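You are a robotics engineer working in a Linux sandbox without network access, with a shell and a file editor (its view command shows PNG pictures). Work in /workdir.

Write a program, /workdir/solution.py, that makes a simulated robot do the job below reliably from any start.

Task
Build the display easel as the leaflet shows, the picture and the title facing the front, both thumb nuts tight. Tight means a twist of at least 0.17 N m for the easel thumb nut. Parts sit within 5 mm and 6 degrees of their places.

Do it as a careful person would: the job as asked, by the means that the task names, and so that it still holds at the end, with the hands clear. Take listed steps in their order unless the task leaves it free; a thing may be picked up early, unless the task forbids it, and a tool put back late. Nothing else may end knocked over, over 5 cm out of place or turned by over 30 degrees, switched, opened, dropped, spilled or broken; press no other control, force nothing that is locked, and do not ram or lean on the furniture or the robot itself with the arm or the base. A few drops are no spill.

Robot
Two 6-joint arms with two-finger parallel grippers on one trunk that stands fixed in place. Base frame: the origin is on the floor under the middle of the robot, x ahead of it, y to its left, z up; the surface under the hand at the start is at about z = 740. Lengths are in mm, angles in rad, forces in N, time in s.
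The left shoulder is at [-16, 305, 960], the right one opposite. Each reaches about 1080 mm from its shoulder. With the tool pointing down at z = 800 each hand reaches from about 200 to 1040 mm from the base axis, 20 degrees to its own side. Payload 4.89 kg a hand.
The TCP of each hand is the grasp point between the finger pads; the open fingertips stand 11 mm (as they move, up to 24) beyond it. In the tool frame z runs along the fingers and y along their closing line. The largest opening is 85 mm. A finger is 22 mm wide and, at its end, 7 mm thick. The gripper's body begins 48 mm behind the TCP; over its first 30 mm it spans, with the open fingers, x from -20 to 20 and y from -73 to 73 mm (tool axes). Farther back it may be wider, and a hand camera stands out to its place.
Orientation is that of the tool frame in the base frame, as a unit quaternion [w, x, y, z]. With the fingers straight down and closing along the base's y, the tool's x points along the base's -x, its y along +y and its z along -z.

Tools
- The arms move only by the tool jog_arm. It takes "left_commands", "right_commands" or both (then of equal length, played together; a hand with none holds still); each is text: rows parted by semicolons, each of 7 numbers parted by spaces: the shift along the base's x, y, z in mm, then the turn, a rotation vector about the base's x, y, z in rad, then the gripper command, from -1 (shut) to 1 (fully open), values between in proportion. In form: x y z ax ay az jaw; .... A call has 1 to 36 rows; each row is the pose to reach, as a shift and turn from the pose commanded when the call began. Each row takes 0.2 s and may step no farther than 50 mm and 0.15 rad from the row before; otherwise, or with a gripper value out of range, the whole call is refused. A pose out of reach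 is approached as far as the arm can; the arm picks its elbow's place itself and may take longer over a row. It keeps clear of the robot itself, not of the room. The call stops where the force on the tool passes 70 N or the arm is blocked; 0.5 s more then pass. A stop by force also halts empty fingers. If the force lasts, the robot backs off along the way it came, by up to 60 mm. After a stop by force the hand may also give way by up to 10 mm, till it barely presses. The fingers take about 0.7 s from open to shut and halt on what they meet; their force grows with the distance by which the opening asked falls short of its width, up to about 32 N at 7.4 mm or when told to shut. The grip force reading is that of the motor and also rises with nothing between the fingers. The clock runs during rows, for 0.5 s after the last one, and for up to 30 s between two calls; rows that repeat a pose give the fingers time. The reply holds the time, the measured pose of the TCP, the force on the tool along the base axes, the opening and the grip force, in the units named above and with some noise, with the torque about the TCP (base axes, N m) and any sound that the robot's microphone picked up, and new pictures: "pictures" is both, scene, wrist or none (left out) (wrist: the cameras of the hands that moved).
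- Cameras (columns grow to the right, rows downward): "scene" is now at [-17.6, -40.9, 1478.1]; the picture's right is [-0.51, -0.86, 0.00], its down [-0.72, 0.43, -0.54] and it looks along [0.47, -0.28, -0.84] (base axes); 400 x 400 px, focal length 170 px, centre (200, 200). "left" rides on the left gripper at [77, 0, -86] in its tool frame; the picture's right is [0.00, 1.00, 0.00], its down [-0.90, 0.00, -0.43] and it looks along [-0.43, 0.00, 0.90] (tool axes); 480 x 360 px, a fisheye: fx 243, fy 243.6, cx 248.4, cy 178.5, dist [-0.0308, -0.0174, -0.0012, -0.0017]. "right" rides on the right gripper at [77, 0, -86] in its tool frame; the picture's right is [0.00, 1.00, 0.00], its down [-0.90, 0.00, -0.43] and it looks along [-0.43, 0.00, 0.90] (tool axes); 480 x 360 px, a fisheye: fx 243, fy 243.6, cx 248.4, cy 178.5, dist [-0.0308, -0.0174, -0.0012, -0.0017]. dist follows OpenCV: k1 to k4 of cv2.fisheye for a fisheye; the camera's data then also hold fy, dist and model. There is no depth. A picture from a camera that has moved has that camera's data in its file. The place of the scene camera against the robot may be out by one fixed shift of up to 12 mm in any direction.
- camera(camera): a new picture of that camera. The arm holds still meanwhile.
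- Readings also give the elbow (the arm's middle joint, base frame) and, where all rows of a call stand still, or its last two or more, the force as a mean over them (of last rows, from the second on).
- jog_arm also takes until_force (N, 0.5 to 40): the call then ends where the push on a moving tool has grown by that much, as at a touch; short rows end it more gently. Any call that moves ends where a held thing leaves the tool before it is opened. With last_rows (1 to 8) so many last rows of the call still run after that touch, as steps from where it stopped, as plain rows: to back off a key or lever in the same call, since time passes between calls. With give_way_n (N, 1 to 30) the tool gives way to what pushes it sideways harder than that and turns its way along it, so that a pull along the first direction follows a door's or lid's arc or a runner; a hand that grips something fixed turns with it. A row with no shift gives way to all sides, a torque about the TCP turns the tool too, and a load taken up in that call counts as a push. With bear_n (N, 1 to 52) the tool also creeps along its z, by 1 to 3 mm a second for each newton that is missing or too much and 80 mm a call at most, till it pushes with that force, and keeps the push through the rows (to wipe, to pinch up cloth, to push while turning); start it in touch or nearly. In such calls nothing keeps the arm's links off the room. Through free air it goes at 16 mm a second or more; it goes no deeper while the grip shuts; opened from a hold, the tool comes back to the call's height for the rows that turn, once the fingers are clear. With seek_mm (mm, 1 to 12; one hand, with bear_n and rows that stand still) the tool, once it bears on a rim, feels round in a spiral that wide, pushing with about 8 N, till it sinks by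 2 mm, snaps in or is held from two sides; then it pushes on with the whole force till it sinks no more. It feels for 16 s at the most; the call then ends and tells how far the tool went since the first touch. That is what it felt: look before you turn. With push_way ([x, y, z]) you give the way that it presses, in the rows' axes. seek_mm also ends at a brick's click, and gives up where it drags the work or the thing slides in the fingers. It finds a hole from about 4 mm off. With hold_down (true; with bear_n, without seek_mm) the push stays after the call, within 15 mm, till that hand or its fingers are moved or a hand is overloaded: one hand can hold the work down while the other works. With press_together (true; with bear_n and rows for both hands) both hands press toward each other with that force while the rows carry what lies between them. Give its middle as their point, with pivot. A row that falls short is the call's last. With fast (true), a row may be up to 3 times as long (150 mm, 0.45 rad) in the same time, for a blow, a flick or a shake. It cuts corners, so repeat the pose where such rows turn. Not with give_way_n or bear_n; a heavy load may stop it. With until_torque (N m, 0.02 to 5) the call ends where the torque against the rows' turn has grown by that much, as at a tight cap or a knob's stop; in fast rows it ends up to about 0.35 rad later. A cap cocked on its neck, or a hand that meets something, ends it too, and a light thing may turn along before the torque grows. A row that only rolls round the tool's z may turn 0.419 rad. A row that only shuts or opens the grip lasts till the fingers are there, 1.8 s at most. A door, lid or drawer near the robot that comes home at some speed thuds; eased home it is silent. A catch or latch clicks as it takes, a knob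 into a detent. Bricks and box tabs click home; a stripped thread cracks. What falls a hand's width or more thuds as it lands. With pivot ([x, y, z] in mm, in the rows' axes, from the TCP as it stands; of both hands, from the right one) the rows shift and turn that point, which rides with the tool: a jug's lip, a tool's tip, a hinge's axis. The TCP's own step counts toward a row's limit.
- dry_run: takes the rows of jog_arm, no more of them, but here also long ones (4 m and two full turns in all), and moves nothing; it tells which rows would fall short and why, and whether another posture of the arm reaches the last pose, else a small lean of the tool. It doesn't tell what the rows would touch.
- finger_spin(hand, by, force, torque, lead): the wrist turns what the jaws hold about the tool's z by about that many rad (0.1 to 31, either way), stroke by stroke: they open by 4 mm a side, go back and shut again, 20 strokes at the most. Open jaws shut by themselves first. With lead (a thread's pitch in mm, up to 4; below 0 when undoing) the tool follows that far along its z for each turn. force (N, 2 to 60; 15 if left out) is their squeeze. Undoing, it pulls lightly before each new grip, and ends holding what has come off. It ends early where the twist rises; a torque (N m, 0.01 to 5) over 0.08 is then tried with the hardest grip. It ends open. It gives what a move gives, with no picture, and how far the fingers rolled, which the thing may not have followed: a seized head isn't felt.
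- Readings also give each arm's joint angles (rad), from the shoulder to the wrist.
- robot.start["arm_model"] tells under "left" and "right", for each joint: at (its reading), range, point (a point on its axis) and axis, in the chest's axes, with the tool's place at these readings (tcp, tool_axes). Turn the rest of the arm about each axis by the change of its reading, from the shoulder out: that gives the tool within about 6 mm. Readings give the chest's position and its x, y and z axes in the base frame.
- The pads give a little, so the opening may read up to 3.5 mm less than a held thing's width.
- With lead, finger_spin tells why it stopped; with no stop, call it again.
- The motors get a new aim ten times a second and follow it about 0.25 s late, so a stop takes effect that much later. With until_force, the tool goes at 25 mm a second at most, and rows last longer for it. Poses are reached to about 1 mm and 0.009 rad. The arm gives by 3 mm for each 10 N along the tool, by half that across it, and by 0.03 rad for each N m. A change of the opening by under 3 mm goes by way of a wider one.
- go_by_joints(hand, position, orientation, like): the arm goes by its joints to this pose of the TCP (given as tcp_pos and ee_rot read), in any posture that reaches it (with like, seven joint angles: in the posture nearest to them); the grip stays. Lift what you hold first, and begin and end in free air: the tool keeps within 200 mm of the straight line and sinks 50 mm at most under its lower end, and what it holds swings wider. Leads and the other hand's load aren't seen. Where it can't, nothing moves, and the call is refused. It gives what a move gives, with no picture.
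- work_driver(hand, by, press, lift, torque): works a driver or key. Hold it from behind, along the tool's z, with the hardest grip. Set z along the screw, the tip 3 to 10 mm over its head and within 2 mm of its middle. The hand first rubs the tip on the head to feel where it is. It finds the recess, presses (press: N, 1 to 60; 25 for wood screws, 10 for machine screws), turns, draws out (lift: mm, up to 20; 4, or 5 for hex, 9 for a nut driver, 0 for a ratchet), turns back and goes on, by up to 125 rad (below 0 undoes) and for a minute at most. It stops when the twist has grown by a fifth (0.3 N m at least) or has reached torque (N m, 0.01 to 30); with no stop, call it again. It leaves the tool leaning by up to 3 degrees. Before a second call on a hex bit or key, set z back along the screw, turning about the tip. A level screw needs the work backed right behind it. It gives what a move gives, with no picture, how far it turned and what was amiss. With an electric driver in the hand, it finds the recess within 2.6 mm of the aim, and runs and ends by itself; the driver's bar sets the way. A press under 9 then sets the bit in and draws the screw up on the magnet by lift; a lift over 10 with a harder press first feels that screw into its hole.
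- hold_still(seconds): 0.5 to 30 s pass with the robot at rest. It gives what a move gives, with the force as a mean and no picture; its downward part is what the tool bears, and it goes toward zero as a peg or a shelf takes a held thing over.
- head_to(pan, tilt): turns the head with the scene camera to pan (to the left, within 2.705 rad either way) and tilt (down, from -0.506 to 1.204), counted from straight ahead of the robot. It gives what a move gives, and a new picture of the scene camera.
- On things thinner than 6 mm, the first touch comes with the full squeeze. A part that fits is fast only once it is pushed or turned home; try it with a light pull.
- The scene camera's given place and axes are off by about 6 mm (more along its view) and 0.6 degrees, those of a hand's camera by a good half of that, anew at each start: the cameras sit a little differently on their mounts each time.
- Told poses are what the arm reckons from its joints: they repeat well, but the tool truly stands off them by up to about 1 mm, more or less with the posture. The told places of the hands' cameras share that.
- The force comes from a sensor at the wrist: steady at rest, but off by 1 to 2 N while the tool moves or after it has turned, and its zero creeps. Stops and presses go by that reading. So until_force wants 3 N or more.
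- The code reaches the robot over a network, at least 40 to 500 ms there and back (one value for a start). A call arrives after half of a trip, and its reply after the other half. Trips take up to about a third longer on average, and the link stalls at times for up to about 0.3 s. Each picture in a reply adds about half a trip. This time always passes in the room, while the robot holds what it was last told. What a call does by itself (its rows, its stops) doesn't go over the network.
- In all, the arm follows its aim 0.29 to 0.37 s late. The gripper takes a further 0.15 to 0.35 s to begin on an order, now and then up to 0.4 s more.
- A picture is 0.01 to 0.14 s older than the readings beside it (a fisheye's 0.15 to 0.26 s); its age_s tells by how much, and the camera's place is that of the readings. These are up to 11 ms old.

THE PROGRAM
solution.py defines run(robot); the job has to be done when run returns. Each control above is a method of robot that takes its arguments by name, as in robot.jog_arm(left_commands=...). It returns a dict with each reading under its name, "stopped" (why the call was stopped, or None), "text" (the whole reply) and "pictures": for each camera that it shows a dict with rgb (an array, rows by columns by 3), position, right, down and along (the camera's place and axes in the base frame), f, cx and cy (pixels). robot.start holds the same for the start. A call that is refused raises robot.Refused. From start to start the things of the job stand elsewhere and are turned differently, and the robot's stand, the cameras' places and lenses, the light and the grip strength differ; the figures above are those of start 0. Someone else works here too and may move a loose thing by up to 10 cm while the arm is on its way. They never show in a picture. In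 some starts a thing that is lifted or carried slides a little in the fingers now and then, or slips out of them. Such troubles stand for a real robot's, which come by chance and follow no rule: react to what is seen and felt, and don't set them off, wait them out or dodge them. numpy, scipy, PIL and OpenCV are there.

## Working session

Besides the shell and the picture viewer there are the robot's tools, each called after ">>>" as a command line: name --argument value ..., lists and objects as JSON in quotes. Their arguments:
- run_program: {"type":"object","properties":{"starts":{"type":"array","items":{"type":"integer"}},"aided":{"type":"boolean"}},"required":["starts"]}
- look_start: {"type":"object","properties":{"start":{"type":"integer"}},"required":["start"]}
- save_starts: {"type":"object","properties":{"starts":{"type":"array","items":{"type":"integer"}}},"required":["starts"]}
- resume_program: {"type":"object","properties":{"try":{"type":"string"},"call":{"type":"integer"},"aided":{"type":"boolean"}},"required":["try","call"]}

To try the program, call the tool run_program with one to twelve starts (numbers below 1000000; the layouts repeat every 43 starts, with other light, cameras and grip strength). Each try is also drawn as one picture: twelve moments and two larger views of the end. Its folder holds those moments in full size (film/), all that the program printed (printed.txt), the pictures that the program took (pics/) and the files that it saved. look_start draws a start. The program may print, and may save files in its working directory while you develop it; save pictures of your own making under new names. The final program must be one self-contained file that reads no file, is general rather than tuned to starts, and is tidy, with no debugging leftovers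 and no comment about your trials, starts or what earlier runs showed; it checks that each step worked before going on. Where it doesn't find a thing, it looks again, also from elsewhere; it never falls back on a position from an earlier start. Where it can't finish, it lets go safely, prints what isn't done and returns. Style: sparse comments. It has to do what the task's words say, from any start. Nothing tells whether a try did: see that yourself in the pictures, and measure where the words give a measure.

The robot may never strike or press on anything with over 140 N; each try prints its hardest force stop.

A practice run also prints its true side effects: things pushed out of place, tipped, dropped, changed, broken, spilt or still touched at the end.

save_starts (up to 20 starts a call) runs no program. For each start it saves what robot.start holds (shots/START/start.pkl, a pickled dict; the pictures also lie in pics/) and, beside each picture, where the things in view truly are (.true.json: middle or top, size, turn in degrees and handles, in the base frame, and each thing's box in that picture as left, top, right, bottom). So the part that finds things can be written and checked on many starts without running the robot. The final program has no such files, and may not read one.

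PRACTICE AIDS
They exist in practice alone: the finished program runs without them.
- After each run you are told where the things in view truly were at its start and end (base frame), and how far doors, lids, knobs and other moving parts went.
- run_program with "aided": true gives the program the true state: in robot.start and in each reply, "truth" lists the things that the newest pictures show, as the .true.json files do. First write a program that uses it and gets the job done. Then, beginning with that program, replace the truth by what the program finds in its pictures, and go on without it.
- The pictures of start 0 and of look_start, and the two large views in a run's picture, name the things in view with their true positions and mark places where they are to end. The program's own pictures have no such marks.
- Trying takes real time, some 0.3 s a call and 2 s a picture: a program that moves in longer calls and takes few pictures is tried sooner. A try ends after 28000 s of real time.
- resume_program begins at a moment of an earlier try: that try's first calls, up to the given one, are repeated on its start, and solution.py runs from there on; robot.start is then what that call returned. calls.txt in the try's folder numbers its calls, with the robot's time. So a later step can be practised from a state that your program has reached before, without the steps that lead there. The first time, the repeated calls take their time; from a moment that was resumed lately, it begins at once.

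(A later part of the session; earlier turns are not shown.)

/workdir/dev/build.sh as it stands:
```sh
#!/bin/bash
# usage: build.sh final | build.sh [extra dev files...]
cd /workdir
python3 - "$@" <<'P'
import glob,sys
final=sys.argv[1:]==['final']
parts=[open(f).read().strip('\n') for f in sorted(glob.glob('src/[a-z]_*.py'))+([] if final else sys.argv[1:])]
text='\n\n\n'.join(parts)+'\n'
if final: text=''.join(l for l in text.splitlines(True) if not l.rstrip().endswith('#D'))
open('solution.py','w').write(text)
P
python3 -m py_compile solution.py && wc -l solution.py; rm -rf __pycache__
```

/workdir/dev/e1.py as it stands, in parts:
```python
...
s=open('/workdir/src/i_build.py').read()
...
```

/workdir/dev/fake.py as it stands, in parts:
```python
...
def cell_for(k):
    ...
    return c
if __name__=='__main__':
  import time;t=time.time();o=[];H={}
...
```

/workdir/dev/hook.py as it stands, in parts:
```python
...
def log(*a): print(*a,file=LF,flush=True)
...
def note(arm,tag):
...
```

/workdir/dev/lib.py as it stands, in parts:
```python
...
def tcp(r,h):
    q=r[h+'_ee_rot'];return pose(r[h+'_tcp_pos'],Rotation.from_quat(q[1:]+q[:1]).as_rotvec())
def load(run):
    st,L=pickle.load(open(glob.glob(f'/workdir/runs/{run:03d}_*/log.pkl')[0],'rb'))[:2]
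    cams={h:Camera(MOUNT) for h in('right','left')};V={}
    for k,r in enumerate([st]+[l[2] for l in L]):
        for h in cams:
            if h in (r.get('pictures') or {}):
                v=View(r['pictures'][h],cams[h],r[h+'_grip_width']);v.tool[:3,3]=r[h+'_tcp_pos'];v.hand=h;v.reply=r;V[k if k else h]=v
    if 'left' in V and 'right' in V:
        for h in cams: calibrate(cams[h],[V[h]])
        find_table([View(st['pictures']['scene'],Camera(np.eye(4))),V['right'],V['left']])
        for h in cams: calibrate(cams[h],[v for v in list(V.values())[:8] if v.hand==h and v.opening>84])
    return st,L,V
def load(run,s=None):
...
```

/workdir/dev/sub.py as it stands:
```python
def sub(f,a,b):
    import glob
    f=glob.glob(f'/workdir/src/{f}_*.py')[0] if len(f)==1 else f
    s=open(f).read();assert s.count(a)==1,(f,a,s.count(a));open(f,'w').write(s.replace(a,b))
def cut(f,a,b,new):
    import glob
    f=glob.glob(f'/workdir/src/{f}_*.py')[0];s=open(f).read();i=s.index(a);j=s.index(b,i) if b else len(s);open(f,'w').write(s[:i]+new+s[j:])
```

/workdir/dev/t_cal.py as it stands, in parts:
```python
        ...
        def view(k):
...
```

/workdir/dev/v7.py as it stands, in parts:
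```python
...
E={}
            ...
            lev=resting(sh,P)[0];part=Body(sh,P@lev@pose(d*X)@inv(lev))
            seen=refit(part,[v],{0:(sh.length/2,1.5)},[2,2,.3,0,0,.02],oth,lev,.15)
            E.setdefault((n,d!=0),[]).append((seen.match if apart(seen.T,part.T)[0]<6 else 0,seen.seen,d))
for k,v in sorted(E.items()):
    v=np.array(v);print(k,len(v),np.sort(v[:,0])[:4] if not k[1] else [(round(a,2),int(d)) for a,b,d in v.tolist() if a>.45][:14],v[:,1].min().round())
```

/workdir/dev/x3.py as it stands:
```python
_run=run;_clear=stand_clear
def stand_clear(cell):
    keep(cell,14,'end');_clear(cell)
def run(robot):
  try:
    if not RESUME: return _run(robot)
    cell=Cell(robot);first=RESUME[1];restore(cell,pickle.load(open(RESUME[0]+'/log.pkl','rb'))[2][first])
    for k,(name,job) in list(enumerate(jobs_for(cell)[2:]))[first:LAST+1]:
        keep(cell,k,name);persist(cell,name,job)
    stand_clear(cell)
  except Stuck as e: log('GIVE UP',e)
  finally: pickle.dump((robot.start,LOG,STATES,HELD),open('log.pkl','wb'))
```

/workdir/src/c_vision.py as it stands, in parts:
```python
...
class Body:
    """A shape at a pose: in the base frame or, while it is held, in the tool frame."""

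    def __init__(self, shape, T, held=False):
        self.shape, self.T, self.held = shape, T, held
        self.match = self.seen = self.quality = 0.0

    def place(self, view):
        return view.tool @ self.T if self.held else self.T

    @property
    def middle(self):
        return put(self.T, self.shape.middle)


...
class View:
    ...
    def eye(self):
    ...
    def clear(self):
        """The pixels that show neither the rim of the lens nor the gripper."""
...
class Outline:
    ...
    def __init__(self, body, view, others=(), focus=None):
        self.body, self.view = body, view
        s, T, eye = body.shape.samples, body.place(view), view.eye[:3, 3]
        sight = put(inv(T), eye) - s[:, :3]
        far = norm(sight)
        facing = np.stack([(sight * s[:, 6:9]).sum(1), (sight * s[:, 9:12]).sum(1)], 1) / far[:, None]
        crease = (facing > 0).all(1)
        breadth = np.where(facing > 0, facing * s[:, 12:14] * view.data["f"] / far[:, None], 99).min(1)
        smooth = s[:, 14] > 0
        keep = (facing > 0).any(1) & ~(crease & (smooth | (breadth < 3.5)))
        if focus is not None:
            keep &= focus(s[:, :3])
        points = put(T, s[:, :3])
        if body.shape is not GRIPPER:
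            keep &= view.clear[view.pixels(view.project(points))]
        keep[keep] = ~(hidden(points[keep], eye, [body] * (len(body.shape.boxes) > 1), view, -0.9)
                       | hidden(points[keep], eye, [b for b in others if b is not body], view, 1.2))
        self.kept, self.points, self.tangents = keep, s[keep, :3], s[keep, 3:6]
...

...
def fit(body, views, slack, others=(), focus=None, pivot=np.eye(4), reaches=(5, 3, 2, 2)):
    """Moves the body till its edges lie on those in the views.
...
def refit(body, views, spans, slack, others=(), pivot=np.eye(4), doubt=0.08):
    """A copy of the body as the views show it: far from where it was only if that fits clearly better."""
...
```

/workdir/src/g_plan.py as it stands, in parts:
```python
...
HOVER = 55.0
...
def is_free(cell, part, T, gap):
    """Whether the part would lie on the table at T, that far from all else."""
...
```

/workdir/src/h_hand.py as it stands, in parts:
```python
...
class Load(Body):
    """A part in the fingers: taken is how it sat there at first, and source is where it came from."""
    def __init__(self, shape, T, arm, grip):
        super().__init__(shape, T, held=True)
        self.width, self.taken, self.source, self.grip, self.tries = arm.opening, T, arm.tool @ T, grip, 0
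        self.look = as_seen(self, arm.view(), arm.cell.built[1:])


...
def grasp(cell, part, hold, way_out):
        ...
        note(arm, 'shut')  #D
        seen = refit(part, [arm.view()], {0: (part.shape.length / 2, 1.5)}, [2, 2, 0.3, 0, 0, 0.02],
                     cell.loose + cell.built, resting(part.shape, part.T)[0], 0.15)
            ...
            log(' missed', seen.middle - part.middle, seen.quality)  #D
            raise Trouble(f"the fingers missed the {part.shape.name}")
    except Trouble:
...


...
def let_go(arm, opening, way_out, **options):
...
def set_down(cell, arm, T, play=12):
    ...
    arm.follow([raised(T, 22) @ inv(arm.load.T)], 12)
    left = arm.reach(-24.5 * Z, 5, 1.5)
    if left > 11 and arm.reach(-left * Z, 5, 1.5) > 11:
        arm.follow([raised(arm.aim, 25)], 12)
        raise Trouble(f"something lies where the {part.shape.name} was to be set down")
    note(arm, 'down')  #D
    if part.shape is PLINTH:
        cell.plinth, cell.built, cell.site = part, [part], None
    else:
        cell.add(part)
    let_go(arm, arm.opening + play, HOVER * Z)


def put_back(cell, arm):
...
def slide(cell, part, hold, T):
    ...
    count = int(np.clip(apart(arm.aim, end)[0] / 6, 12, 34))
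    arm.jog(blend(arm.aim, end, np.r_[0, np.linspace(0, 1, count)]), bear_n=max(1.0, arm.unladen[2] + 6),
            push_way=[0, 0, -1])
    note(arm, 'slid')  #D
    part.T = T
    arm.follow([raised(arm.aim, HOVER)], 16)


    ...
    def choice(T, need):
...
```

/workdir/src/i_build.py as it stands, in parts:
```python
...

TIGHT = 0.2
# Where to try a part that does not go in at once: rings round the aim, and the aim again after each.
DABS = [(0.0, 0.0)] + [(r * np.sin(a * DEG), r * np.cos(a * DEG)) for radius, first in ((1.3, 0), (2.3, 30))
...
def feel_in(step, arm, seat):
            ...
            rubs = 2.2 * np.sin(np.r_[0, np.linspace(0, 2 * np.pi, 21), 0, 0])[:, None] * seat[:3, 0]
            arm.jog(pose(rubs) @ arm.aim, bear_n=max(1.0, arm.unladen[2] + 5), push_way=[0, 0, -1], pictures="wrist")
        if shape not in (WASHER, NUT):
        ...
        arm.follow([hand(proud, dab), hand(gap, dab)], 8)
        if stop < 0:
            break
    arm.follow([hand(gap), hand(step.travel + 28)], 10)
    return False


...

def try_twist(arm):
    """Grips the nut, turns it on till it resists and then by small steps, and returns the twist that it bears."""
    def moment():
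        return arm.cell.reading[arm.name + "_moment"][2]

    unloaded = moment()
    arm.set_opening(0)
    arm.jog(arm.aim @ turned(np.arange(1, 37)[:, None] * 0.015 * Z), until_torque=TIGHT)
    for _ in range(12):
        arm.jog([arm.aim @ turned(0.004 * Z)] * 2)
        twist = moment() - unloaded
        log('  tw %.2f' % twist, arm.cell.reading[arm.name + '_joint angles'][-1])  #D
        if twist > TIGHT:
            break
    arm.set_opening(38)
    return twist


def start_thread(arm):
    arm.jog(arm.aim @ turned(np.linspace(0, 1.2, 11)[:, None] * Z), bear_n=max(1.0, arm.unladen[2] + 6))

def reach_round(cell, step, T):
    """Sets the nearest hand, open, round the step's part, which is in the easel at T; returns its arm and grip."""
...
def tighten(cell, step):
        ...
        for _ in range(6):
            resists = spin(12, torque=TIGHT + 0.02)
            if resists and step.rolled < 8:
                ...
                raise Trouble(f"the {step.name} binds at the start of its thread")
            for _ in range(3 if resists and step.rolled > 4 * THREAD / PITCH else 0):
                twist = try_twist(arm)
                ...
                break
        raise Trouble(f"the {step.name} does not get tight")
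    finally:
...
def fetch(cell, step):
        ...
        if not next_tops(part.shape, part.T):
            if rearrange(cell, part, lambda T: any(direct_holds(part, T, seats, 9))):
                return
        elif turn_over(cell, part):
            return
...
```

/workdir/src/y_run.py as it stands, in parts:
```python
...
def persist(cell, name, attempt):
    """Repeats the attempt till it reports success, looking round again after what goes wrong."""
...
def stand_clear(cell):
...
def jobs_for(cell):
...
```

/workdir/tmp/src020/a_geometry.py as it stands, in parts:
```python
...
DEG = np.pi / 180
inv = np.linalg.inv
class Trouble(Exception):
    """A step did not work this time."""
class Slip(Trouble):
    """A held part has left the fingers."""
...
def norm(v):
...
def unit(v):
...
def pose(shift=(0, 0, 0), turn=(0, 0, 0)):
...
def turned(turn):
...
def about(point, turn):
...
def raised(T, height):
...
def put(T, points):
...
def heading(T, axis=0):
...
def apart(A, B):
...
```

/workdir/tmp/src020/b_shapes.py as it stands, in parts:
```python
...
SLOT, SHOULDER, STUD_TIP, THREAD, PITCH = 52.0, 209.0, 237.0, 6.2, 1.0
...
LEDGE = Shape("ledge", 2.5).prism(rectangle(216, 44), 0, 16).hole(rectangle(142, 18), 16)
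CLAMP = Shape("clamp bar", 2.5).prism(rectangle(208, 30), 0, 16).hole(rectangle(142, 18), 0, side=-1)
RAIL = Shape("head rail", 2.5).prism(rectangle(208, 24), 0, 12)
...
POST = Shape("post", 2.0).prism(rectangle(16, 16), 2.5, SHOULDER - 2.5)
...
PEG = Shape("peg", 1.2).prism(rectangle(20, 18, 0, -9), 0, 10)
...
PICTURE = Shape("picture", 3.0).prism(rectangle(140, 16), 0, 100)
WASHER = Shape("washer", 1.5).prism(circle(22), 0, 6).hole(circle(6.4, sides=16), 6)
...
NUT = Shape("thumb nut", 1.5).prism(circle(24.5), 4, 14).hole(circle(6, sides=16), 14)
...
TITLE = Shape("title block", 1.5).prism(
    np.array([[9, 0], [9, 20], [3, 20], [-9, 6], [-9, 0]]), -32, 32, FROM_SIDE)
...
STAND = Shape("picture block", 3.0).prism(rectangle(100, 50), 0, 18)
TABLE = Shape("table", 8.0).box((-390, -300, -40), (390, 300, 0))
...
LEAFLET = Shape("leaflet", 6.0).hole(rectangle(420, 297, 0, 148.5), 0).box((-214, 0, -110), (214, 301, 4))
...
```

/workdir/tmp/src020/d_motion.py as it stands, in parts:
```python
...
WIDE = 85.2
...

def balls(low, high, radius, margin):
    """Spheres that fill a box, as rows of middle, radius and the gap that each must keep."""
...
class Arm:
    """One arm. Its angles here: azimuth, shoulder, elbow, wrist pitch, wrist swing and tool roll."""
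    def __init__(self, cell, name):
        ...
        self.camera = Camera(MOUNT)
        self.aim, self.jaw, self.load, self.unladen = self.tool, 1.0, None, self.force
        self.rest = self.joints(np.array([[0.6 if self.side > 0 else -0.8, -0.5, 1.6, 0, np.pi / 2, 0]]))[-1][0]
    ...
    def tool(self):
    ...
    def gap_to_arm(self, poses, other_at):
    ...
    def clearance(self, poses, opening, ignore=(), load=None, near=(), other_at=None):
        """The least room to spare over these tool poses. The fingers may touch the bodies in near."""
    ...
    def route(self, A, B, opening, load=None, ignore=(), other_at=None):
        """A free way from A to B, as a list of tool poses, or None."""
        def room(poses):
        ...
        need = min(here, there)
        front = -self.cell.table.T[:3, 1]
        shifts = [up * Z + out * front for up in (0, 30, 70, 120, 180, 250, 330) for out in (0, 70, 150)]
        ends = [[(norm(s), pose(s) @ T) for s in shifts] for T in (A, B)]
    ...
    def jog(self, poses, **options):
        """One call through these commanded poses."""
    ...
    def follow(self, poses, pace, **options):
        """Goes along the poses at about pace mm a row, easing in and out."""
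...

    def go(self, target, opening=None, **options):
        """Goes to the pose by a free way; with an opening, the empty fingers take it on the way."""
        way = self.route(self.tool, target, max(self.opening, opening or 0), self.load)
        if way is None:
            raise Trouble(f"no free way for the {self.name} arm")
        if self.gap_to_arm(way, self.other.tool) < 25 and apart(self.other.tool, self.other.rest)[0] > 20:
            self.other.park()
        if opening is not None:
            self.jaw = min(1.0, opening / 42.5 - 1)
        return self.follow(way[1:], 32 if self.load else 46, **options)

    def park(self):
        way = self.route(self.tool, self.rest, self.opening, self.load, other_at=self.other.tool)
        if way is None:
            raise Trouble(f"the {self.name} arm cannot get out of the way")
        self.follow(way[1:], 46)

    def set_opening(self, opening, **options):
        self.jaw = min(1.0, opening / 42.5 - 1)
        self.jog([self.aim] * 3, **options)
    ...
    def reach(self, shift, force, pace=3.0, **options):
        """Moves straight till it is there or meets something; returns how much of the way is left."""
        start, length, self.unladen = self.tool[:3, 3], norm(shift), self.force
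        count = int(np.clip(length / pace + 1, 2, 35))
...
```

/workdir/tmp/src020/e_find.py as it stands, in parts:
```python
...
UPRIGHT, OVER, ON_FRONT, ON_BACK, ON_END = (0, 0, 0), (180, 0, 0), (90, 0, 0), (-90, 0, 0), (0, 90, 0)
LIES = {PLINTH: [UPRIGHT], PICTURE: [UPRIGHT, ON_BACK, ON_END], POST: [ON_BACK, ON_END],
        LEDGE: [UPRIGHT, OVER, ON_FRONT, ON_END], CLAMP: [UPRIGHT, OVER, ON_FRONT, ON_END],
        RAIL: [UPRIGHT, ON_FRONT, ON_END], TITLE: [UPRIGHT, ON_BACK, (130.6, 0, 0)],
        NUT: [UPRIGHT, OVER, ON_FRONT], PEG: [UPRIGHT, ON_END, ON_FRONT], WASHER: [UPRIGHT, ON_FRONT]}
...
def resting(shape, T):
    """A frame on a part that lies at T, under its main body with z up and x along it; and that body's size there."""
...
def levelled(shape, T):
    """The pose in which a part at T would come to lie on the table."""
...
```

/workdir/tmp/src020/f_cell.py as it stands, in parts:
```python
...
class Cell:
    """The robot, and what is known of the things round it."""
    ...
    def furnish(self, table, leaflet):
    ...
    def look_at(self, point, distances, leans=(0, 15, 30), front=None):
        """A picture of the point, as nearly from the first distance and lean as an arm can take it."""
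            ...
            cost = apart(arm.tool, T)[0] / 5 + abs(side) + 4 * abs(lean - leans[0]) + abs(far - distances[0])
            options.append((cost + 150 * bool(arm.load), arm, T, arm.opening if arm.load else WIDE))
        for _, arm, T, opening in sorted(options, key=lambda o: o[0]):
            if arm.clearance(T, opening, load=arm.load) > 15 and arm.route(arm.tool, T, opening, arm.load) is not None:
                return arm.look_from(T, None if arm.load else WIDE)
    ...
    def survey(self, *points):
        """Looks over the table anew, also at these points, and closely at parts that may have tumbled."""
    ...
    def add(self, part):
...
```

```bash
cd /workdir/dev; grep -n "focus" ../src/[e-y]_*; python3 - <<'E'
from sub import *
sub('v7.py','''            seen=refit(part,[v],{0:(sh.length/2,1.5)},[2,2,.3,0,0,.02],oth,lev,.15)
            E.setdefault((n,d!=0),[]).append((seen.match if apart(seen.T,part.T)[0]<6 else 0,seen.seen,d))''','''            seen=fit(Body(sh,part.T),[v],[2,2,.3,0,0,.02],oth,lambda _:abs(sh.samples[:,3:6]@lev[:3,0])<.7,lev,(4,3,2))
            E.setdefault((n,d!=0),[]).append((seen.match,seen.seen,d))''')
sub('v7.py','if a>.45','if a>.35')
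E
python3 v7.py '[(21,4),(21,17),(21,41),(20,27),(20,3)]' > ../tmp/o1 & python3 v7.py '[(21,39),(21,1),(21,22),(20,16),(20,38)]' > ../tmp/o2; wait; cat ../tmp/o1 ../tmp/o2
```

```text
('clamp bar', False) 5 [0.97 1.   1.   1.  ] 23.0
('clamp bar', True) 30 [] 12.0
('head rail', False) 5 [0.88 0.95 0.95 1.  ] 16.0
('head rail', True) 30 [] 9.0
('ledge', False) 5 [1. 1. 1. 1.] 24.0
('ledge', True) 30 [(0.4, 12), (0.38, -12), (0.5, -12)] 18.0
('peg', False) 10 [0.57 0.57 0.57 0.7 ] 38.0
('peg', True) 20 [(0.45, 12)] 35.0
('picture', False) 4 [0.65 0.67 0.76 0.84] 29.0
('picture', True) 24 [] 4.0
('plinth', False) 2 [0.96 1.  ] 21.0
('plinth', True) 12 [(0.42, 12)] 12.0
('post', False) 11 [0.   0.64 0.75 0.79] 11.0
('post', True) 66 [(0.56, -12), (0.63, 30), (0.64, -30), (0.64, 65), (0.45, -12)] 4.0
('thumb nut', False) 8 [0.69 0.84 0.95 0.99] 6.0
('title block', False) 2 [1. 1.] 4.0
('title block', True) 4 [] 20.0
('washer', False) 11 [0.83 0.84 0.84 0.92] 6.0
('clamp bar', False) 7 [0.85 0.85 0.96 0.97] 12.0
('clamp bar', True) 42 [(0.67, -12)] 7.0
('head rail', False) 5 [0.95 1.   1.   1.  ] 8.0
('head rail', True) 30 [] 6.0
('ledge', False) 5 [1. 1. 1. 1.] 18.0
('ledge', True) 30 [] 18.0
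('peg', False) 15 [0.62 0.67 0.68 0.7 ] 30.0
('peg', True) 30 [(0.39, -12)] 24.0
('picture', False) 5 [0.63 0.66 0.71 0.75] 27.0
('picture', True) 30 [] 4.0
('plinth', False) 3 [0.92 0.92 0.97] 24.0
('plinth', True) 18 [] 17.0
('post', False) 13 [0.5  0.66 0.82 0.82] 11.0
('post', True) 78 [(0.45, 30), (0.64, -30), (0.38, 30), (0.45, -30), (0.45, -30)] 4.0
('thumb nut', False) 9 [0.69 0.89 0.95 1.  ] 6.0
('title block', False) 3 [1. 1. 1.] 4.0
('title block', True) 6 [] 19.0
('washer', False) 13 [0.78 0.84 0.91 0.91] 5.0
```

```bash
cd /workdir/dev; python3 - <<'E'
from sub import *
# unladen
sub('d','''self.aim, self.jaw, self.load, self.unladen = self.tool, 1.0, None, self.force''','''self.aim, self.jaw, self.load = self.tool, 1.0, None''')
sub('d','''start, length, self.unladen = self.tool[:3, 3], norm(shift), self.force''','''start, length = self.tool[:3, 3], norm(shift)''')
cut('d','''    @property
    def force''','''    @property
    def other''','')
sub('h','''bear_n=max(1.0, arm.unladen[2] + 6),
            push_way=[0, 0, -1])''','''bear_n=6, push_way=[0, 0, -1])''')
sub('i','max(1.0, arm.unladen[2] + 5)','5')
sub('i','max(1.0, arm.unladen[2] + 6)','6')
sub('h','''    part.T = T
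    arm.follow([raised(arm.aim, HOVER)], 16)''','''    part.T = T
    arm.reach(12 * Z, 20)
    arm.follow([raised(end, HOVER)], 16)''')
# grasp
cut('h','''        seen = refit(part, [arm.view()], {0: (part''','''            raise Trouble(f"the fingers missed''','''        # Only its cross edges show whether a bar is still where it was along its length.
        level = resting(part.shape, part.T)[0]
        ends = fit(Body(part.shape, part.T), [arm.view()], [2, 2, 0.3, 0, 0, 0.02],
                   [b for b in cell.loose + cell.built if b is not part],
                   abs(part.shape.samples[:, 3:6] @ level[:3, 0]) < 0.7, level, (4, 3, 2))
        if not -3.6 < arm.opening - hold.grip.width < 2 or (ends.seen > 3 and ends.match < 0.46 - 0.1 * cell.troubles):
            log(' missed', ends.match, ends.seen)  #D
''')
sub('c','keep &= focus(s[:, :3])','keep &= focus')
# twist
cut('i','def try_twist','def start_thread','''def try_twist(arm):
    """Grips the nut and turns it on by small steps; returns the most twist that it bore with the hand at rest."""
    def moment(poses):
        return arm.jog(poses)[arm.name + "_moment"][2]

    unloaded, twist = np.mean([moment([arm.aim]) for _ in range(3)]), 0.0
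    arm.set_opening(0)
    for _ in range(22):
        twist = max(twist, moment(arm.aim @ turned(np.outer([0.01, 0.02, 0.02], Z))) - unloaded)
        log('  tw %.2f' % (arm.cell.reading[arm.name + '_moment'][2] - unloaded))  #D
        if twist > TIGHT:
            break
    arm.set_opening(38)
    log('  tw zero%.2f' % (arm.cell.reading[arm.name + '_moment'][2] - unloaded))  #D
    return twist


''')
sub('i','TIGHT = 0.2\n','TIGHT, TIGHT_ENOUGH = 0.245, 0.21\n')
sub('i','torque=TIGHT + 0.02','torque=TIGHT')
cut('i','''            for _ in range(3 if resists''','''        raise Trouble(f"the {step.name} does not get tight")''','''            if resists and step.rolled > 4 * THREAD / PITCH:
                twist = try_twist(arm)
                log(' twist %.3f' % twist)  #D
                print(f"{step.name}: bears a twist of {twist:.2f} N m")
                if twist > (TIGHT_ENOUGH if cell.troubles else TIGHT):
                    return True
                break
''')
# routes
sub('d','''        front = -self.cell.table.T[:3, 1]
        shifts = [up * Z + out * front for up in (0, 30, 70, 120, 180, 250, 330) for out in (0, 70, 150)]''','''        shifts = [self.cell.table.T[:3, :3] @ (x, y, up) for up in (0, 30, 70, 120, 180, 250, 330)
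                  for x, y in ((0, 0), (0, -70), (0, -150), (-30, 0))]''')
cut('d','''    def go(self''','''    def park''','''    def go(self, target, opening=None, **options):
        """Goes to the pose by a free way; with an opening, the empty fingers take it where there is room."""
        narrow, wide = sorted((self.opening, opening or self.opening))
        way = self.route(self.tool, target, narrow, self.load)
        if way is None:
            raise Trouble(f"no free way for the {self.name} arm")
        if self.gap_to_arm(way, self.other.tool) < 25 and apart(self.other.tool, self.other.rest)[0] > 20:
            self.other.park()
        cramped = wide - narrow > 3 and self.clearance(way, wide) < 5
        if cramped and opening == wide:
            self.follow(way[1:], 46)
            return self.set_opening(opening, **options)
        if cramped:
            self.set_opening(opening)
        if opening:
            self.jaw = jaw_for(opening)
        return self.follow(way[1:], 32 if self.load else 46, **options)

''')
sub('d','''        self.jaw = min(1.0, opening / 42.5 - 1)
        self.jog(''','''        self.jaw = jaw_for(opening)
        return self.jog(''')
sub('d','''def balls(''','''def jaw_for(opening):
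    return min(1.0, opening / 42.5 - 1)


def balls(''')
sub('f','''            options.append((cost + 150 * bool(arm.load), arm, T, arm.opening if arm.load else WIDE))
        for _, arm, T, opening in sorted(options, key=lambda o: o[0]):
            if arm.clearance(T, opening, load=arm.load) > 15 and arm.route(arm.tool, T, opening, arm.load) is not None:''','''            options.append((cost + 150 * bool(arm.load), arm, T))
        for _, arm, T in sorted(options, key=lambda o: o[0]):
            if arm.clearance(T, WIDE, load=arm.load) > 15 and arm.route(arm.tool, T, arm.opening, arm.load) is not None:''')
# set_down
cut('h','''    left = arm.reach(-24.5 * Z, 5, 1.5)''','''    note(arm, 'down')''','''    left = arm.reach(-24.5 * Z, 5, 1.5)
    for force in (5, 8, 12):
        if left > 11:
            left = arm.reach(-left * Z, force, 1.5)
    if left > 11:
        cell.fallen.add(part.shape)
        if not arm.load.balked:
            arm.load.balked = True
            arm.follow([raised(arm.aim, 25)], 12)
            cell.survey()
            raise Trouble(f"the {part.shape.name} met something before it was down")
''')
sub('h','''        self.width, self.taken, self.source, self.grip, self.tries = arm.opening, T, arm.tool @ T, grip, 0
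''','''        self.width, self.taken, self.source, self.grip = arm.opening, T, arm.tool @ T, grip
        self.tries, self.balked = 0, False
''')
sub('i','''        if stop < 0:
            break''','''        if stop < 0:
            load.tries += 1
            break''')
E
cat ../src/e_find.py | sed -n '95,312p'
```

```text
        colours, valid, _ = from_above(view, best[1], TABLE.high[:2] - [100, 20], 6)
        cool = coolness(colours[valid])
        if len(cool) > 200:
            view.camera.gain = BLUE / unit(np.median(colours[valid][cool > np.percentile(cool, 90) - 0.2], 0))
    rim = TABLE.samples[::3, :3]
    out = 16 * np.cross(TABLE.samples[::3, 3:6], Z)
    table = Body(TABLE, bluest(views, best[1] @ scatter((140, 10), (60, 10), (3 * DEG, DEG)), rim - out, rim + out))
    return search(table, views[1:], {0: (24, 4), 1: (24, 4), 5: (3 * DEG, DEG)}, [10, 10, 0, 0, 0, 0.05])


def find_leaflet(table, views):
    """The sheet that leans at the back of the table; its origin is the middle of its lower edge."""
    lean = turned(LEAFLET_LEAN * X)
    low = LEAFLET.samples[LEAFLET.samples[:, 1] < 90]
    rim, out = put(lean, low[:, :3]), put(lean, 8 * np.cross(low[:, 3:6], Z))
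    poses = table.T @ pose((0, 105, 0)) @ scatter((170, 10), (70, 7), (12 * DEG, 2 * DEG))
    leaflet = Body(LEAFLET, bluest(views, poses, rim + out, rim - out) @ lean)
    return search(leaflet, views, {0: (8, 2), 1: (8, 2), 5: (2 * DEG, DEG)}, [10, 10, 0, 0, 0, 0.05], pivot=inv(lean))


# A hue is log(red / green) and log(blue / green), then how far each may be out.
DARK_WOOD, LIGHT_WOOD, BRASS = (0.21, -0.14, 0.12, 0.11), (0.14, -0.27, 0.11, 0.12), (0.11, -0.6, 0.16, 0.22)
HUES = {PLINTH: DARK_WOOD, PICTURE: (-0.14, 0.11, 0.07, 0.07), LEDGE: LIGHT_WOOD, POST: LIGHT_WOOD,
        CLAMP: (-0.35, -0.04, 0.12, 0.1), RAIL: DARK_WOOD, TITLE: BRASS, NUT: BRASS,
        PEG: (-0.02, 0.04, 0.12, 0.11), WASHER: (-0.1, 0.06, 0.08, 0.07)}
# The ways a part can lie, as turns in degrees; the usual one first.
UPRIGHT, OVER, ON_FRONT, ON_BACK, ON_END = (0, 0, 0), (180, 0, 0), (90, 0, 0), (-90, 0, 0), (0, 90, 0)
LIES = {PLINTH: [UPRIGHT], PICTURE: [UPRIGHT, ON_BACK, ON_END], POST: [ON_BACK, ON_END],
        LEDGE: [UPRIGHT, OVER, ON_FRONT, ON_END], CLAMP: [UPRIGHT, OVER, ON_FRONT, ON_END],
        RAIL: [UPRIGHT, ON_FRONT, ON_END], TITLE: [UPRIGHT, ON_BACK, (130.6, 0, 0)],
        NUT: [UPRIGHT, OVER, ON_FRONT], PEG: [UPRIGHT, ON_END, ON_FRONT], WASHER: [UPRIGHT, ON_FRONT]}
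LOPSIDED = PLINTH, POST, TITLE


def shows(view, hue):
    """How well each pixel has the hue."""
    red, green, blue = np.moveaxis(np.log(cv2.GaussianBlur(view.colours, (0, 0), 1.0) + 6), -1, 0)
    out = ((red - green - hue[0]) / hue[2]) ** 2 + ((np.maximum(blue - green, -0.6) - hue[1]) / hue[3]) ** 2
    return (1 / (1 + out ** 2)).astype(np.float32)


def has_hue(body, view):
    low, high = body.shape.boxes[0]
    inside = low + (high - low) * list(itertools.product((0.25, 0.42, 0.58, 0.75), repeat=3))
    at = view.pixels(view.project(put(body.place(view), inside)))
    return (shows(view, HUES[body.shape])[at] - 0.2) @ view.clear[at] >= 0


def uncovered(view, bodies):
    """The clear pixels that show none of the bodies."""
    mask = view.clear.astype(np.uint8)
    for body in bodies:
        for low, high in body.shape.boxes:
            cuts = [itertools.pairwise(np.linspace(a, b, 2 + int((b - a) / 60))) for a, b in zip(low, high)]
            blocks = [list(itertools.product(*block)) for block in itertools.product(*cuts)]
            for uv in view.project(put(body.place(view), blocks)):
                if np.ptp(uv, axis=0).max() < 400:
                    cv2.fillConvexPoly(mask, cv2.convexHull(np.round(uv).astype(np.int32)), 0)
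    return mask


def bulk(shape):
    """The corners of a part's main body."""
    return shape.vertices if shape is NUT else shape.solids[0]


def resting(shape, T):
    """A frame on a part that lies at T, under its main body with z up and x along it; and that body's size there."""
    up = max(shape.tops, key=lambda top: top @ T[2, :3])
    along = max((a for a in (X, Y, Z) if abs(a @ up) < 0.1), key=lambda a: a @ (shape.high - shape.low))
    level = frame(0 * X, along, up)
    points = bulk(shape) @ level[:3, :3]
    size = np.ptp(points, axis=0)
    return level @ pose(points.min(0) + size * [0.5, 0.5, 0]), size


def levelled(shape, T):
    """The pose in which a part at T would come to lie on the table."""
    level = T @ resting(shape, T)[0]
    return frame([*level[:2, 3], TABLE_HEIGHT], level[:3, 0], Z) @ inv(level) @ T


def end_for_end(body):
    level = resting(body.shape, body.T)[0]
    return Body(body.shape, body.T @ level @ turned(np.pi * Z) @ inv(level))


def level_pivot(body):
    return inv(body.T) @ pose(body.middle)


def level_slack(body, height=0.3):
    return [3, 3, height, 0, 0, 0 if body.shape in (WASHER, NUT) and abs(body.T[2, 2]) > 0.9 else 0.1]


def candidates(shape, lie, maps, table, plinth, count):
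    """Poses at which the part, lying that way, would cover a patch of its own hue; each with how well it would."""
    step = 2.5
    T = turned(np.multiply(lie, DEG)) @ pose(-shape.middle)
    outline = put(T, shape.vertices)
    T = raised(T, 6 * (shape is PICTURE and not any(lie)) - outline[:, 2].min())
    x, y = np.meshgrid(*[np.arange(-h, h, step) for h in TABLE.high[:2]])
    floor = put(table.T, np.stack([x, y, 0 * x], -1))
    if plinth:
        floor[(abs(put(inv(plinth.T), floor)[..., :2]) < PLINTH.high[:2]).all(2), 2] += PLINTH.high[2]
    votes, weights = 0, 0.02
    for view, hue, valid in maps:
        top = floor + 0.9 * np.ptp(outline[:, 2]) * Z + (15 if shape is PICTURE and not any(lie) else 0) * Z
        at, sight = view.pixels(view.project(top.astype(np.float32))), view.eye[:3, 3] - top
        weight = valid[at] * (sight[..., 2] / norm(sight)) ** 4
        votes, weights = votes + weight * hue[at], weights + weight
    chart, scores = (votes / weights).astype(np.float32), []
    radius = int(norm(outline[:, :2]).max() / step) + 6
    is_round = shape in (WASHER, NUT) and lie != ON_FRONT
    yaws = np.arange(0, 1 if is_round else 360 if shape is PEG else 180, 4 if radius > 30 else 12)
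    for yaw in yaws:
        mask = np.zeros((2 * radius + 1,) * 2, np.uint8)
        for block in put(turned(yaw * DEG * Z) @ T, shape.corners).reshape(-1, 8, 3)[:1 + (shape is PEG)]:
            cv2.fillConvexPoly(mask, cv2.convexHull(np.round(block[:, :2] / step * 0.97 + radius).astype(np.int32)), 1)
        ring = cv2.dilate(mask, np.ones((7, 7), np.uint8)) - mask
        scores.append(cv2.filter2D(chart, -1, mask / mask.sum() - 0.8 * ring / ring.sum(), borderType=cv2.BORDER_CONSTANT))
    score, turn, found = np.max(scores, 0), np.argmax(scores, 0), []
    while len(found) < count and score.max() > 0.2:
        at = np.unravel_index(score.argmax(), score.shape)
        found.append((score[at], pose(floor[at], (heading(table.T) + yaws[turn[at]] * DEG) * Z) @ T))
        local = put(inv(found[-1][1]), floor * [1, 1, 0] + (floor[at][2] + 3) * Z)
        score[((local > shape.low - 8) & (local < shape.high + 8)).all(2)] = 0
    return found


def faces_back(picture, views):
    """Whether the views show the picture's wooden back on its front side."""
    x, z = np.meshgrid(np.linspace(-55, 55, 9), np.linspace(25, 90, 6))
    votes = 0
    for view in views:
        eye = put(inv(picture.place(view)), view.eye[:3, 3])
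        face = np.stack([x, 8 * np.sign(eye[1]) + 0 * x, z], -1)
        at = view.pixels(view.project(put(picture.place(view), face)))
        weight = np.sign(eye[1]) * max(0, abs(eye[1]) - 20) / norm(eye - PICTURE.middle) ** 3
        votes += weight * (view.clear[at] * (shows(view, LIGHT_WOOD)[at] - 0.35)).sum()
    return votes < 0


def evidence(body, views, others):
    """Edges that a fit found count for its pose and those missed against it; so do the stud and slot of a post."""
    total = body.seen * (body.quality - 0.3)
    for view in views if body.shape is POST else ():
        eye = put(inv(body.T), view.eye[:3, 3])
        marks = [(z * Z, 7.5 * unit(np.cross(eye, Z))) for z in np.linspace(SHOULDER + 9, STUD_TIP - 4, 4)]
        if abs(unit(eye - SLOT * Z)[1]) > 0.4:
            marks += [(8 * np.sign(eye[1]) * Y + z * Z, 13 * Z) for z in (SLOT - 2, SLOT, SLOT + 2)]
        for middle, aside in marks:
            points = put(body.T, [middle, middle + aside, middle - aside])
            at = view.pixels(view.project(points))
            if view.clear[at].all() and not hidden(points[:1], view.eye[:3, 3], others, view, 0)[0]:
                here, *beside = np.log(view.data["rgb"][at] + 10.0)
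                total += 8 * (min(norm(beside - here).min() / 0.4, 1) - 0.4)
    return total


def tilted(body, views, others):
    """A copy of a long part, fitted as if one end or side of it rested on something."""
    level, size = resting(body.shape, body.T)
    slack, trials = [3, 3, 3, 0.1, 0.05, 0.05], []
    for side, rise in itertools.product((X, -X, Y, -Y) if size[1] > 50 else (X, -X), (8, 16, 25, 35, 47, 62)):
        lifted = about(-side * size / 2, np.cross(side, Z) * np.arcsin(rise / abs(side @ size)))
        trials.append(search(Body(body.shape, body.T @ level @ lifted @ inv(level)), views,
                             {0: (12, 2), 1: (10, 2), 5: (0.09, 0.03)}, slack, others,
                             pivot=level @ pose(size * Z / 2), tries=1))
    return max(trials, key=lambda b: b.quality)


def find(shape, count, views, table, known, plinth=None, tumbled=False):
    """Up to count parts of this shape that the views show besides the known bodies, the surest first."""
    def nearest(body):
        showing = (v for v, _, valid in maps if valid[v.pixels(v.project(put(body.T, shape.corners)))].any())
        return sorted(showing, key=lambda v: norm(v.eye[:3, 3] - body.middle))[:5]

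    cover = [b for b in known if b is not plinth or shape is RAIL]
    maps = [(v, shows(v, HUES[shape]), uncovered(v, cover)) for v in views]
    colours = {}
    for lie in LIES[shape][:None if tumbled else 1]:
        for colour, T in candidates(shape, lie, maps, table, plinth, count + (6 if shape is WASHER else 2)):
            bodies = [Body(shape, T)]
            if shape in LOPSIDED or lie in (ON_FRONT, ON_END):
                bodies.append(end_for_end(bodies[0]))
            if shape is PICTURE and tumbled and lie == UPRIGHT:
                bodies.append(Body(shape, levelled(shape, T)))
            for body in bodies:
                level, size = resting(shape, body.T)
                slack, swing = level_slack(body), 6 / norm(size[:2])
                spans = {0: (max(10, size[0] / 5), 2), 1: (10, 2), 5: (2 * swing * (slack[5] > 0), swing)}
                search(body, nearest(body), spans, slack, known, pivot=level, tries=2)
                colours[body] = colour
    if tumbled and shape.length > 100:
        good = [b for b in colours if b.quality > 0.72]
        rest = [b for b in colours if colours[b] > 0.3 and resting(shape, b.T)[1][2] < 50
                and all(norm(b.middle - g.middle) > 40 for g in good)]
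        for body in sorted(rest, key=colours.get)[-4:] if len(good) < count or count > 1 else ():
            colours[tilted(body, nearest(body), known)] = colours[body] - 0.06
    TRIALS.append(colours)  #D
    merits = {b: b.quality + 0.5 * colour + 0.05 * np.log(b.seen) for b, colour in colours.items()
              if b.seen > 6 and b.match > 0.42 and b.match + 0.5 * colour > 0.72}
    found = []
    for best in sorted(merits, key=merits.get, reverse=True):
        spheres, others = body_balls(best), [b for b in known + found if b.shape is not STAND]
        if len(found) < count and gap_to(others, spheres[:, :3], spheres[:, 3]) > -4:
            rivals = [b for b in merits if norm(b.middle - best.middle) < 15 and merits[b] > merits[best] - 0.15]
            if shape is POST:
                rivals = [Body(POST, b.T @ turned(roll * Z)) for b in (best, end_for_end(best))
                          for roll in (0, np.pi / 2)[:1 + tumbled]]
            body = max((fit(b, nearest(best), level_slack(b), known, pivot=level_pivot(b), reaches=(3, 2)) for b in rivals),
                       key=lambda b: evidence(b, nearest(best), known))
            if shape is PICTURE and faces_back(body, views):
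                body.T = body.T @ turned(np.pi * Z)
            found.append(body)
    return found
TRIALS = []  #D
```

```bash
cd /workdir/dev; cat > fake2.py <<'E'
import lib,time,io
from lib import *
from fake import cell_for
rng=None;o=[];W={}
def jog(a,poses,**k):
    T=np.reshape(poses,(-1,4,4));r=a.cell.reading;a.aim=T[-1];q=Rotation.from_matrix(T[-1,:3,:3]).as_quat()
    r[a.name+'_tcp_pos']=T[-1,:3,3];r[a.name+'_ee_rot']=[q[3],*q[:3]];r[a.name+'_grip_width']=a.load.width if a.load else (a.jaw+1)*42.5;r['stopped']=None
    return r
Arm.jog=jog;Arm.view=lambda a:None
lib.as_seen=lib.confirm=lib.see_load=lib.check=Cell.see_easel=Cell.take_stock=lambda *a:None
lib.see_seat=lambda c,s,a,v:c.plinth.T@s.seat
def fe(c):
    [c.look_at(put(c.plinth.T, (x, 0, 30)), (300, 360, 420), (30, 15, 40, 0)) for x in (70, -70)];c.site=c.plinth.T
Cell.find_easel=fe
lib.refit=lambda b,*a,**k:(setattr(b,'match',1 if W.setdefault('sq',0) else 0),W.update(sq=1),b)[2]
def grasp(c,p,h,w):
    a=h.arm;a.jog([p.T@h.hand]);a.set_opening(h.grip.width);a.load=Load(p.shape,inv(h.held),a,h.grip)
lib.grasp=grasp
_pick=pick
def pick(c,p,h):
    _pick(c,p,h)
    if p.shape.name in W['drop']:
        W['drop'].remove(p.shape.name);h.arm.load=None;s=p.shape
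        lies=[l for l in LIES[s] if l!=ON_END or s is PEG];lie=lies[rng.integers(len(lies))]
        for k in range(3000):
            R=turned(np.multiply(lie,DEG))@(turned(rng.integers(4)*np.pi/2*Z) if s is POST else turned(rng.integers(2)*np.pi*Z) if s is PICTURE else np.eye(4))
            yaw=heading(p.T@resting(s,p.T)[0])-heading(R@resting(s,R)[0])+rng.normal(0,.4 if s.length>100 else 3)
            m=p.middle+(c.plinth.middle-p.middle)*rng.choice([0,0,rng.uniform(),1.1])+rng.normal(0,25+k/20,3)
            T=levelled(s,pose(m,yaw*Z)@R@pose(-s.middle))
            if is_free(c,p,T,1):break
        c.loose.append(Body(s,T));o.append('[%s %d,%d @%s]'%(s.name[-5:],*lie[:2],put(inv(c.plinth.T),put(T,s.middle))[:2].round().astype(int)))
        raise Slip(s,m)
lib.pick=pick
def feel(s,a,seat): a.jog([seat@inv(a.load.T)]);return True
lib.feel_in=feel
def tight(c,s):
    a,g=reach_round(c,s,c.plinth.T@s.seat);let_go(a,44,s.way_out);return True
lib.tighten=tight
def lg(*a):
    if a[0]=='TROUBLE' and 'slipped' not in str(a[1]) and 'stood' not in str(a[1]): o.append('T:'+str(a[1])[:22])
    if a[0] in('rearrange','turn_over'): o.append(a[0][0]+a[1][-4:])
lib.log=lg
def setup(k,drop):
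    global rng
    rng=np.random.default_rng(k);c=cell_for(k%43);c.reading=dict(c.reading);W.clear();W['drop']=list(drop);o.clear()
    c.furnish(Body(TABLE,pose(rng.normal(0,2,3)*[1,1,0])@c.table.T),Body(LEAFLET,pose(rng.normal(0,2,3)*[1,1,0])@c.leaflet.T))
    for b in c.loose+c.built:
        if b.shape not in(PICTURE,STAND): b.T=pose(rng.normal(0,.7,3)*[1,1,.4])@b.T
    b=rng.choice([b for b in c.loose+c.built if b.shape not in(PICTURE,STAND)])
    for _ in range(200):
        T=pose(unit(rng.normal(0,1,3)*[1,1,0])*rng.uniform(25,100))@about(b.middle,rng.normal(0,.15)*Z)@b.T
        if is_free(c,b,T,3): b.T=T;break
    return c
if __name__=='__main__':
  for k in eval(sys.argv[1]):
    c=setup(k,sys.argv[2:]);t=time.time();ok=True
    with contextlib.redirect_stdout(io.StringIO()):
        try:
            for j in jobs_for(c):
                n=len(o);persist(c,*j)
                if sys.argv[2:] and not W['drop']: break
            stand_clear(c)
        except Stuck as e: ok=False;o[:n]=[];o.append('FAIL '+j[0])
    if not ok or any(x[:2]=='T:' for x in o): print('\n%d'%k,*[x for i,x in enumerate(o) if x not in o[max(0,i-3):i] and (not ok or x[0] in'T[')],flush=True)
    else: print('%d:%.0fs'%(k,time.time()-t),end=' ',flush=True)
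E
timeout 560 python3 fake2.py 'range(43,65)' > ../tmp/o1 2>&1 & timeout 560 python3 fake2.py 'range(65,86)' > ../tmp/o2 2>&1; wait; cat ../tmp/o1 ../tmp/o2
```

```text
43:16s 44:12s 45:13s 46:10s 47:27s 48:14s 49:24s 50:11s 51:12s 52:17s 53:10s 54:13s 55:16s 56:10s 57:12s 58:17s 59:41s 60:15s 61:9s 62:12s 63:13s 64:11s 65:15s 66:12s 67:8s 68:10s 69:13s 70:16s 71:15s 72:12s 73:12s 74:29s 75:13s 76:13s 77:11s 78:11s 79:12s 80:12s 81:12s 82:17s 83:14s 84:35s 85:12s 
```

```bash
cd /workdir/dev; cat >> x3.py <<'E'
START=int(os.getcwd().split('start')[1].split('_')[0]);DROP=list(DROPS.get(START,()));_pick=pick;DR=np.random.default_rng(START)
def pick(cell,part,hold):
    _pick(cell,part,hold);a=hold.arm
    if part.shape in DROP and hold.grip in part.shape.grips:
        DROP.remove(part.shape);w=a.load.width
        T=raised(a.aim,DR.uniform(20,110))@turned(DR.normal(0,.25,3)*[1,.5,0])
        with contextlib.suppress(Trouble): a.go(T)
        p=put(a.tool,a.load.middle);a.load=None;a.set_opening(w+25);log('FORCED',part.shape.name,p);raise Slip(part.shape,p)
if DROP: tighten=lambda *a:True
E
cat > ../tmp/cfg.py <<'E'
RESUME=None;LAST=13;CAP=1900
DROPS={5:(POST,LEDGE,NUT,WASHER),6:(PEG,CLAMP,TITLE,NUT),13:(POST,RAIL,NUT,TITLE),10:(PEG,PEG,LEDGE,WASHER,NUT)}
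E
cd ..; dev/build.sh dev/hook.py tmp/cfg.py dev/x3.py; cd dev
(for n in post peg ledge 'clamp bar' ; do echo; echo "== $n"; nice python3 fake2.py 'range(100,130)' "$n"; done > ../tmp/o1 2>&1 &) ; (for n in 'head rail' washer 'thumb nut' 'title block'; do echo; echo "== $n"; nice python3 fake2.py 'range(100,130)' "$n"; done > ../tmp/o2 2>&1 &) ; sleep 45; cat ../tmp/o1 ../tmp/o2
```

```text
2200 solution.py

== post
100:2s 101:2s 102:37s 
== head rail
100:9s 101:9s 
```

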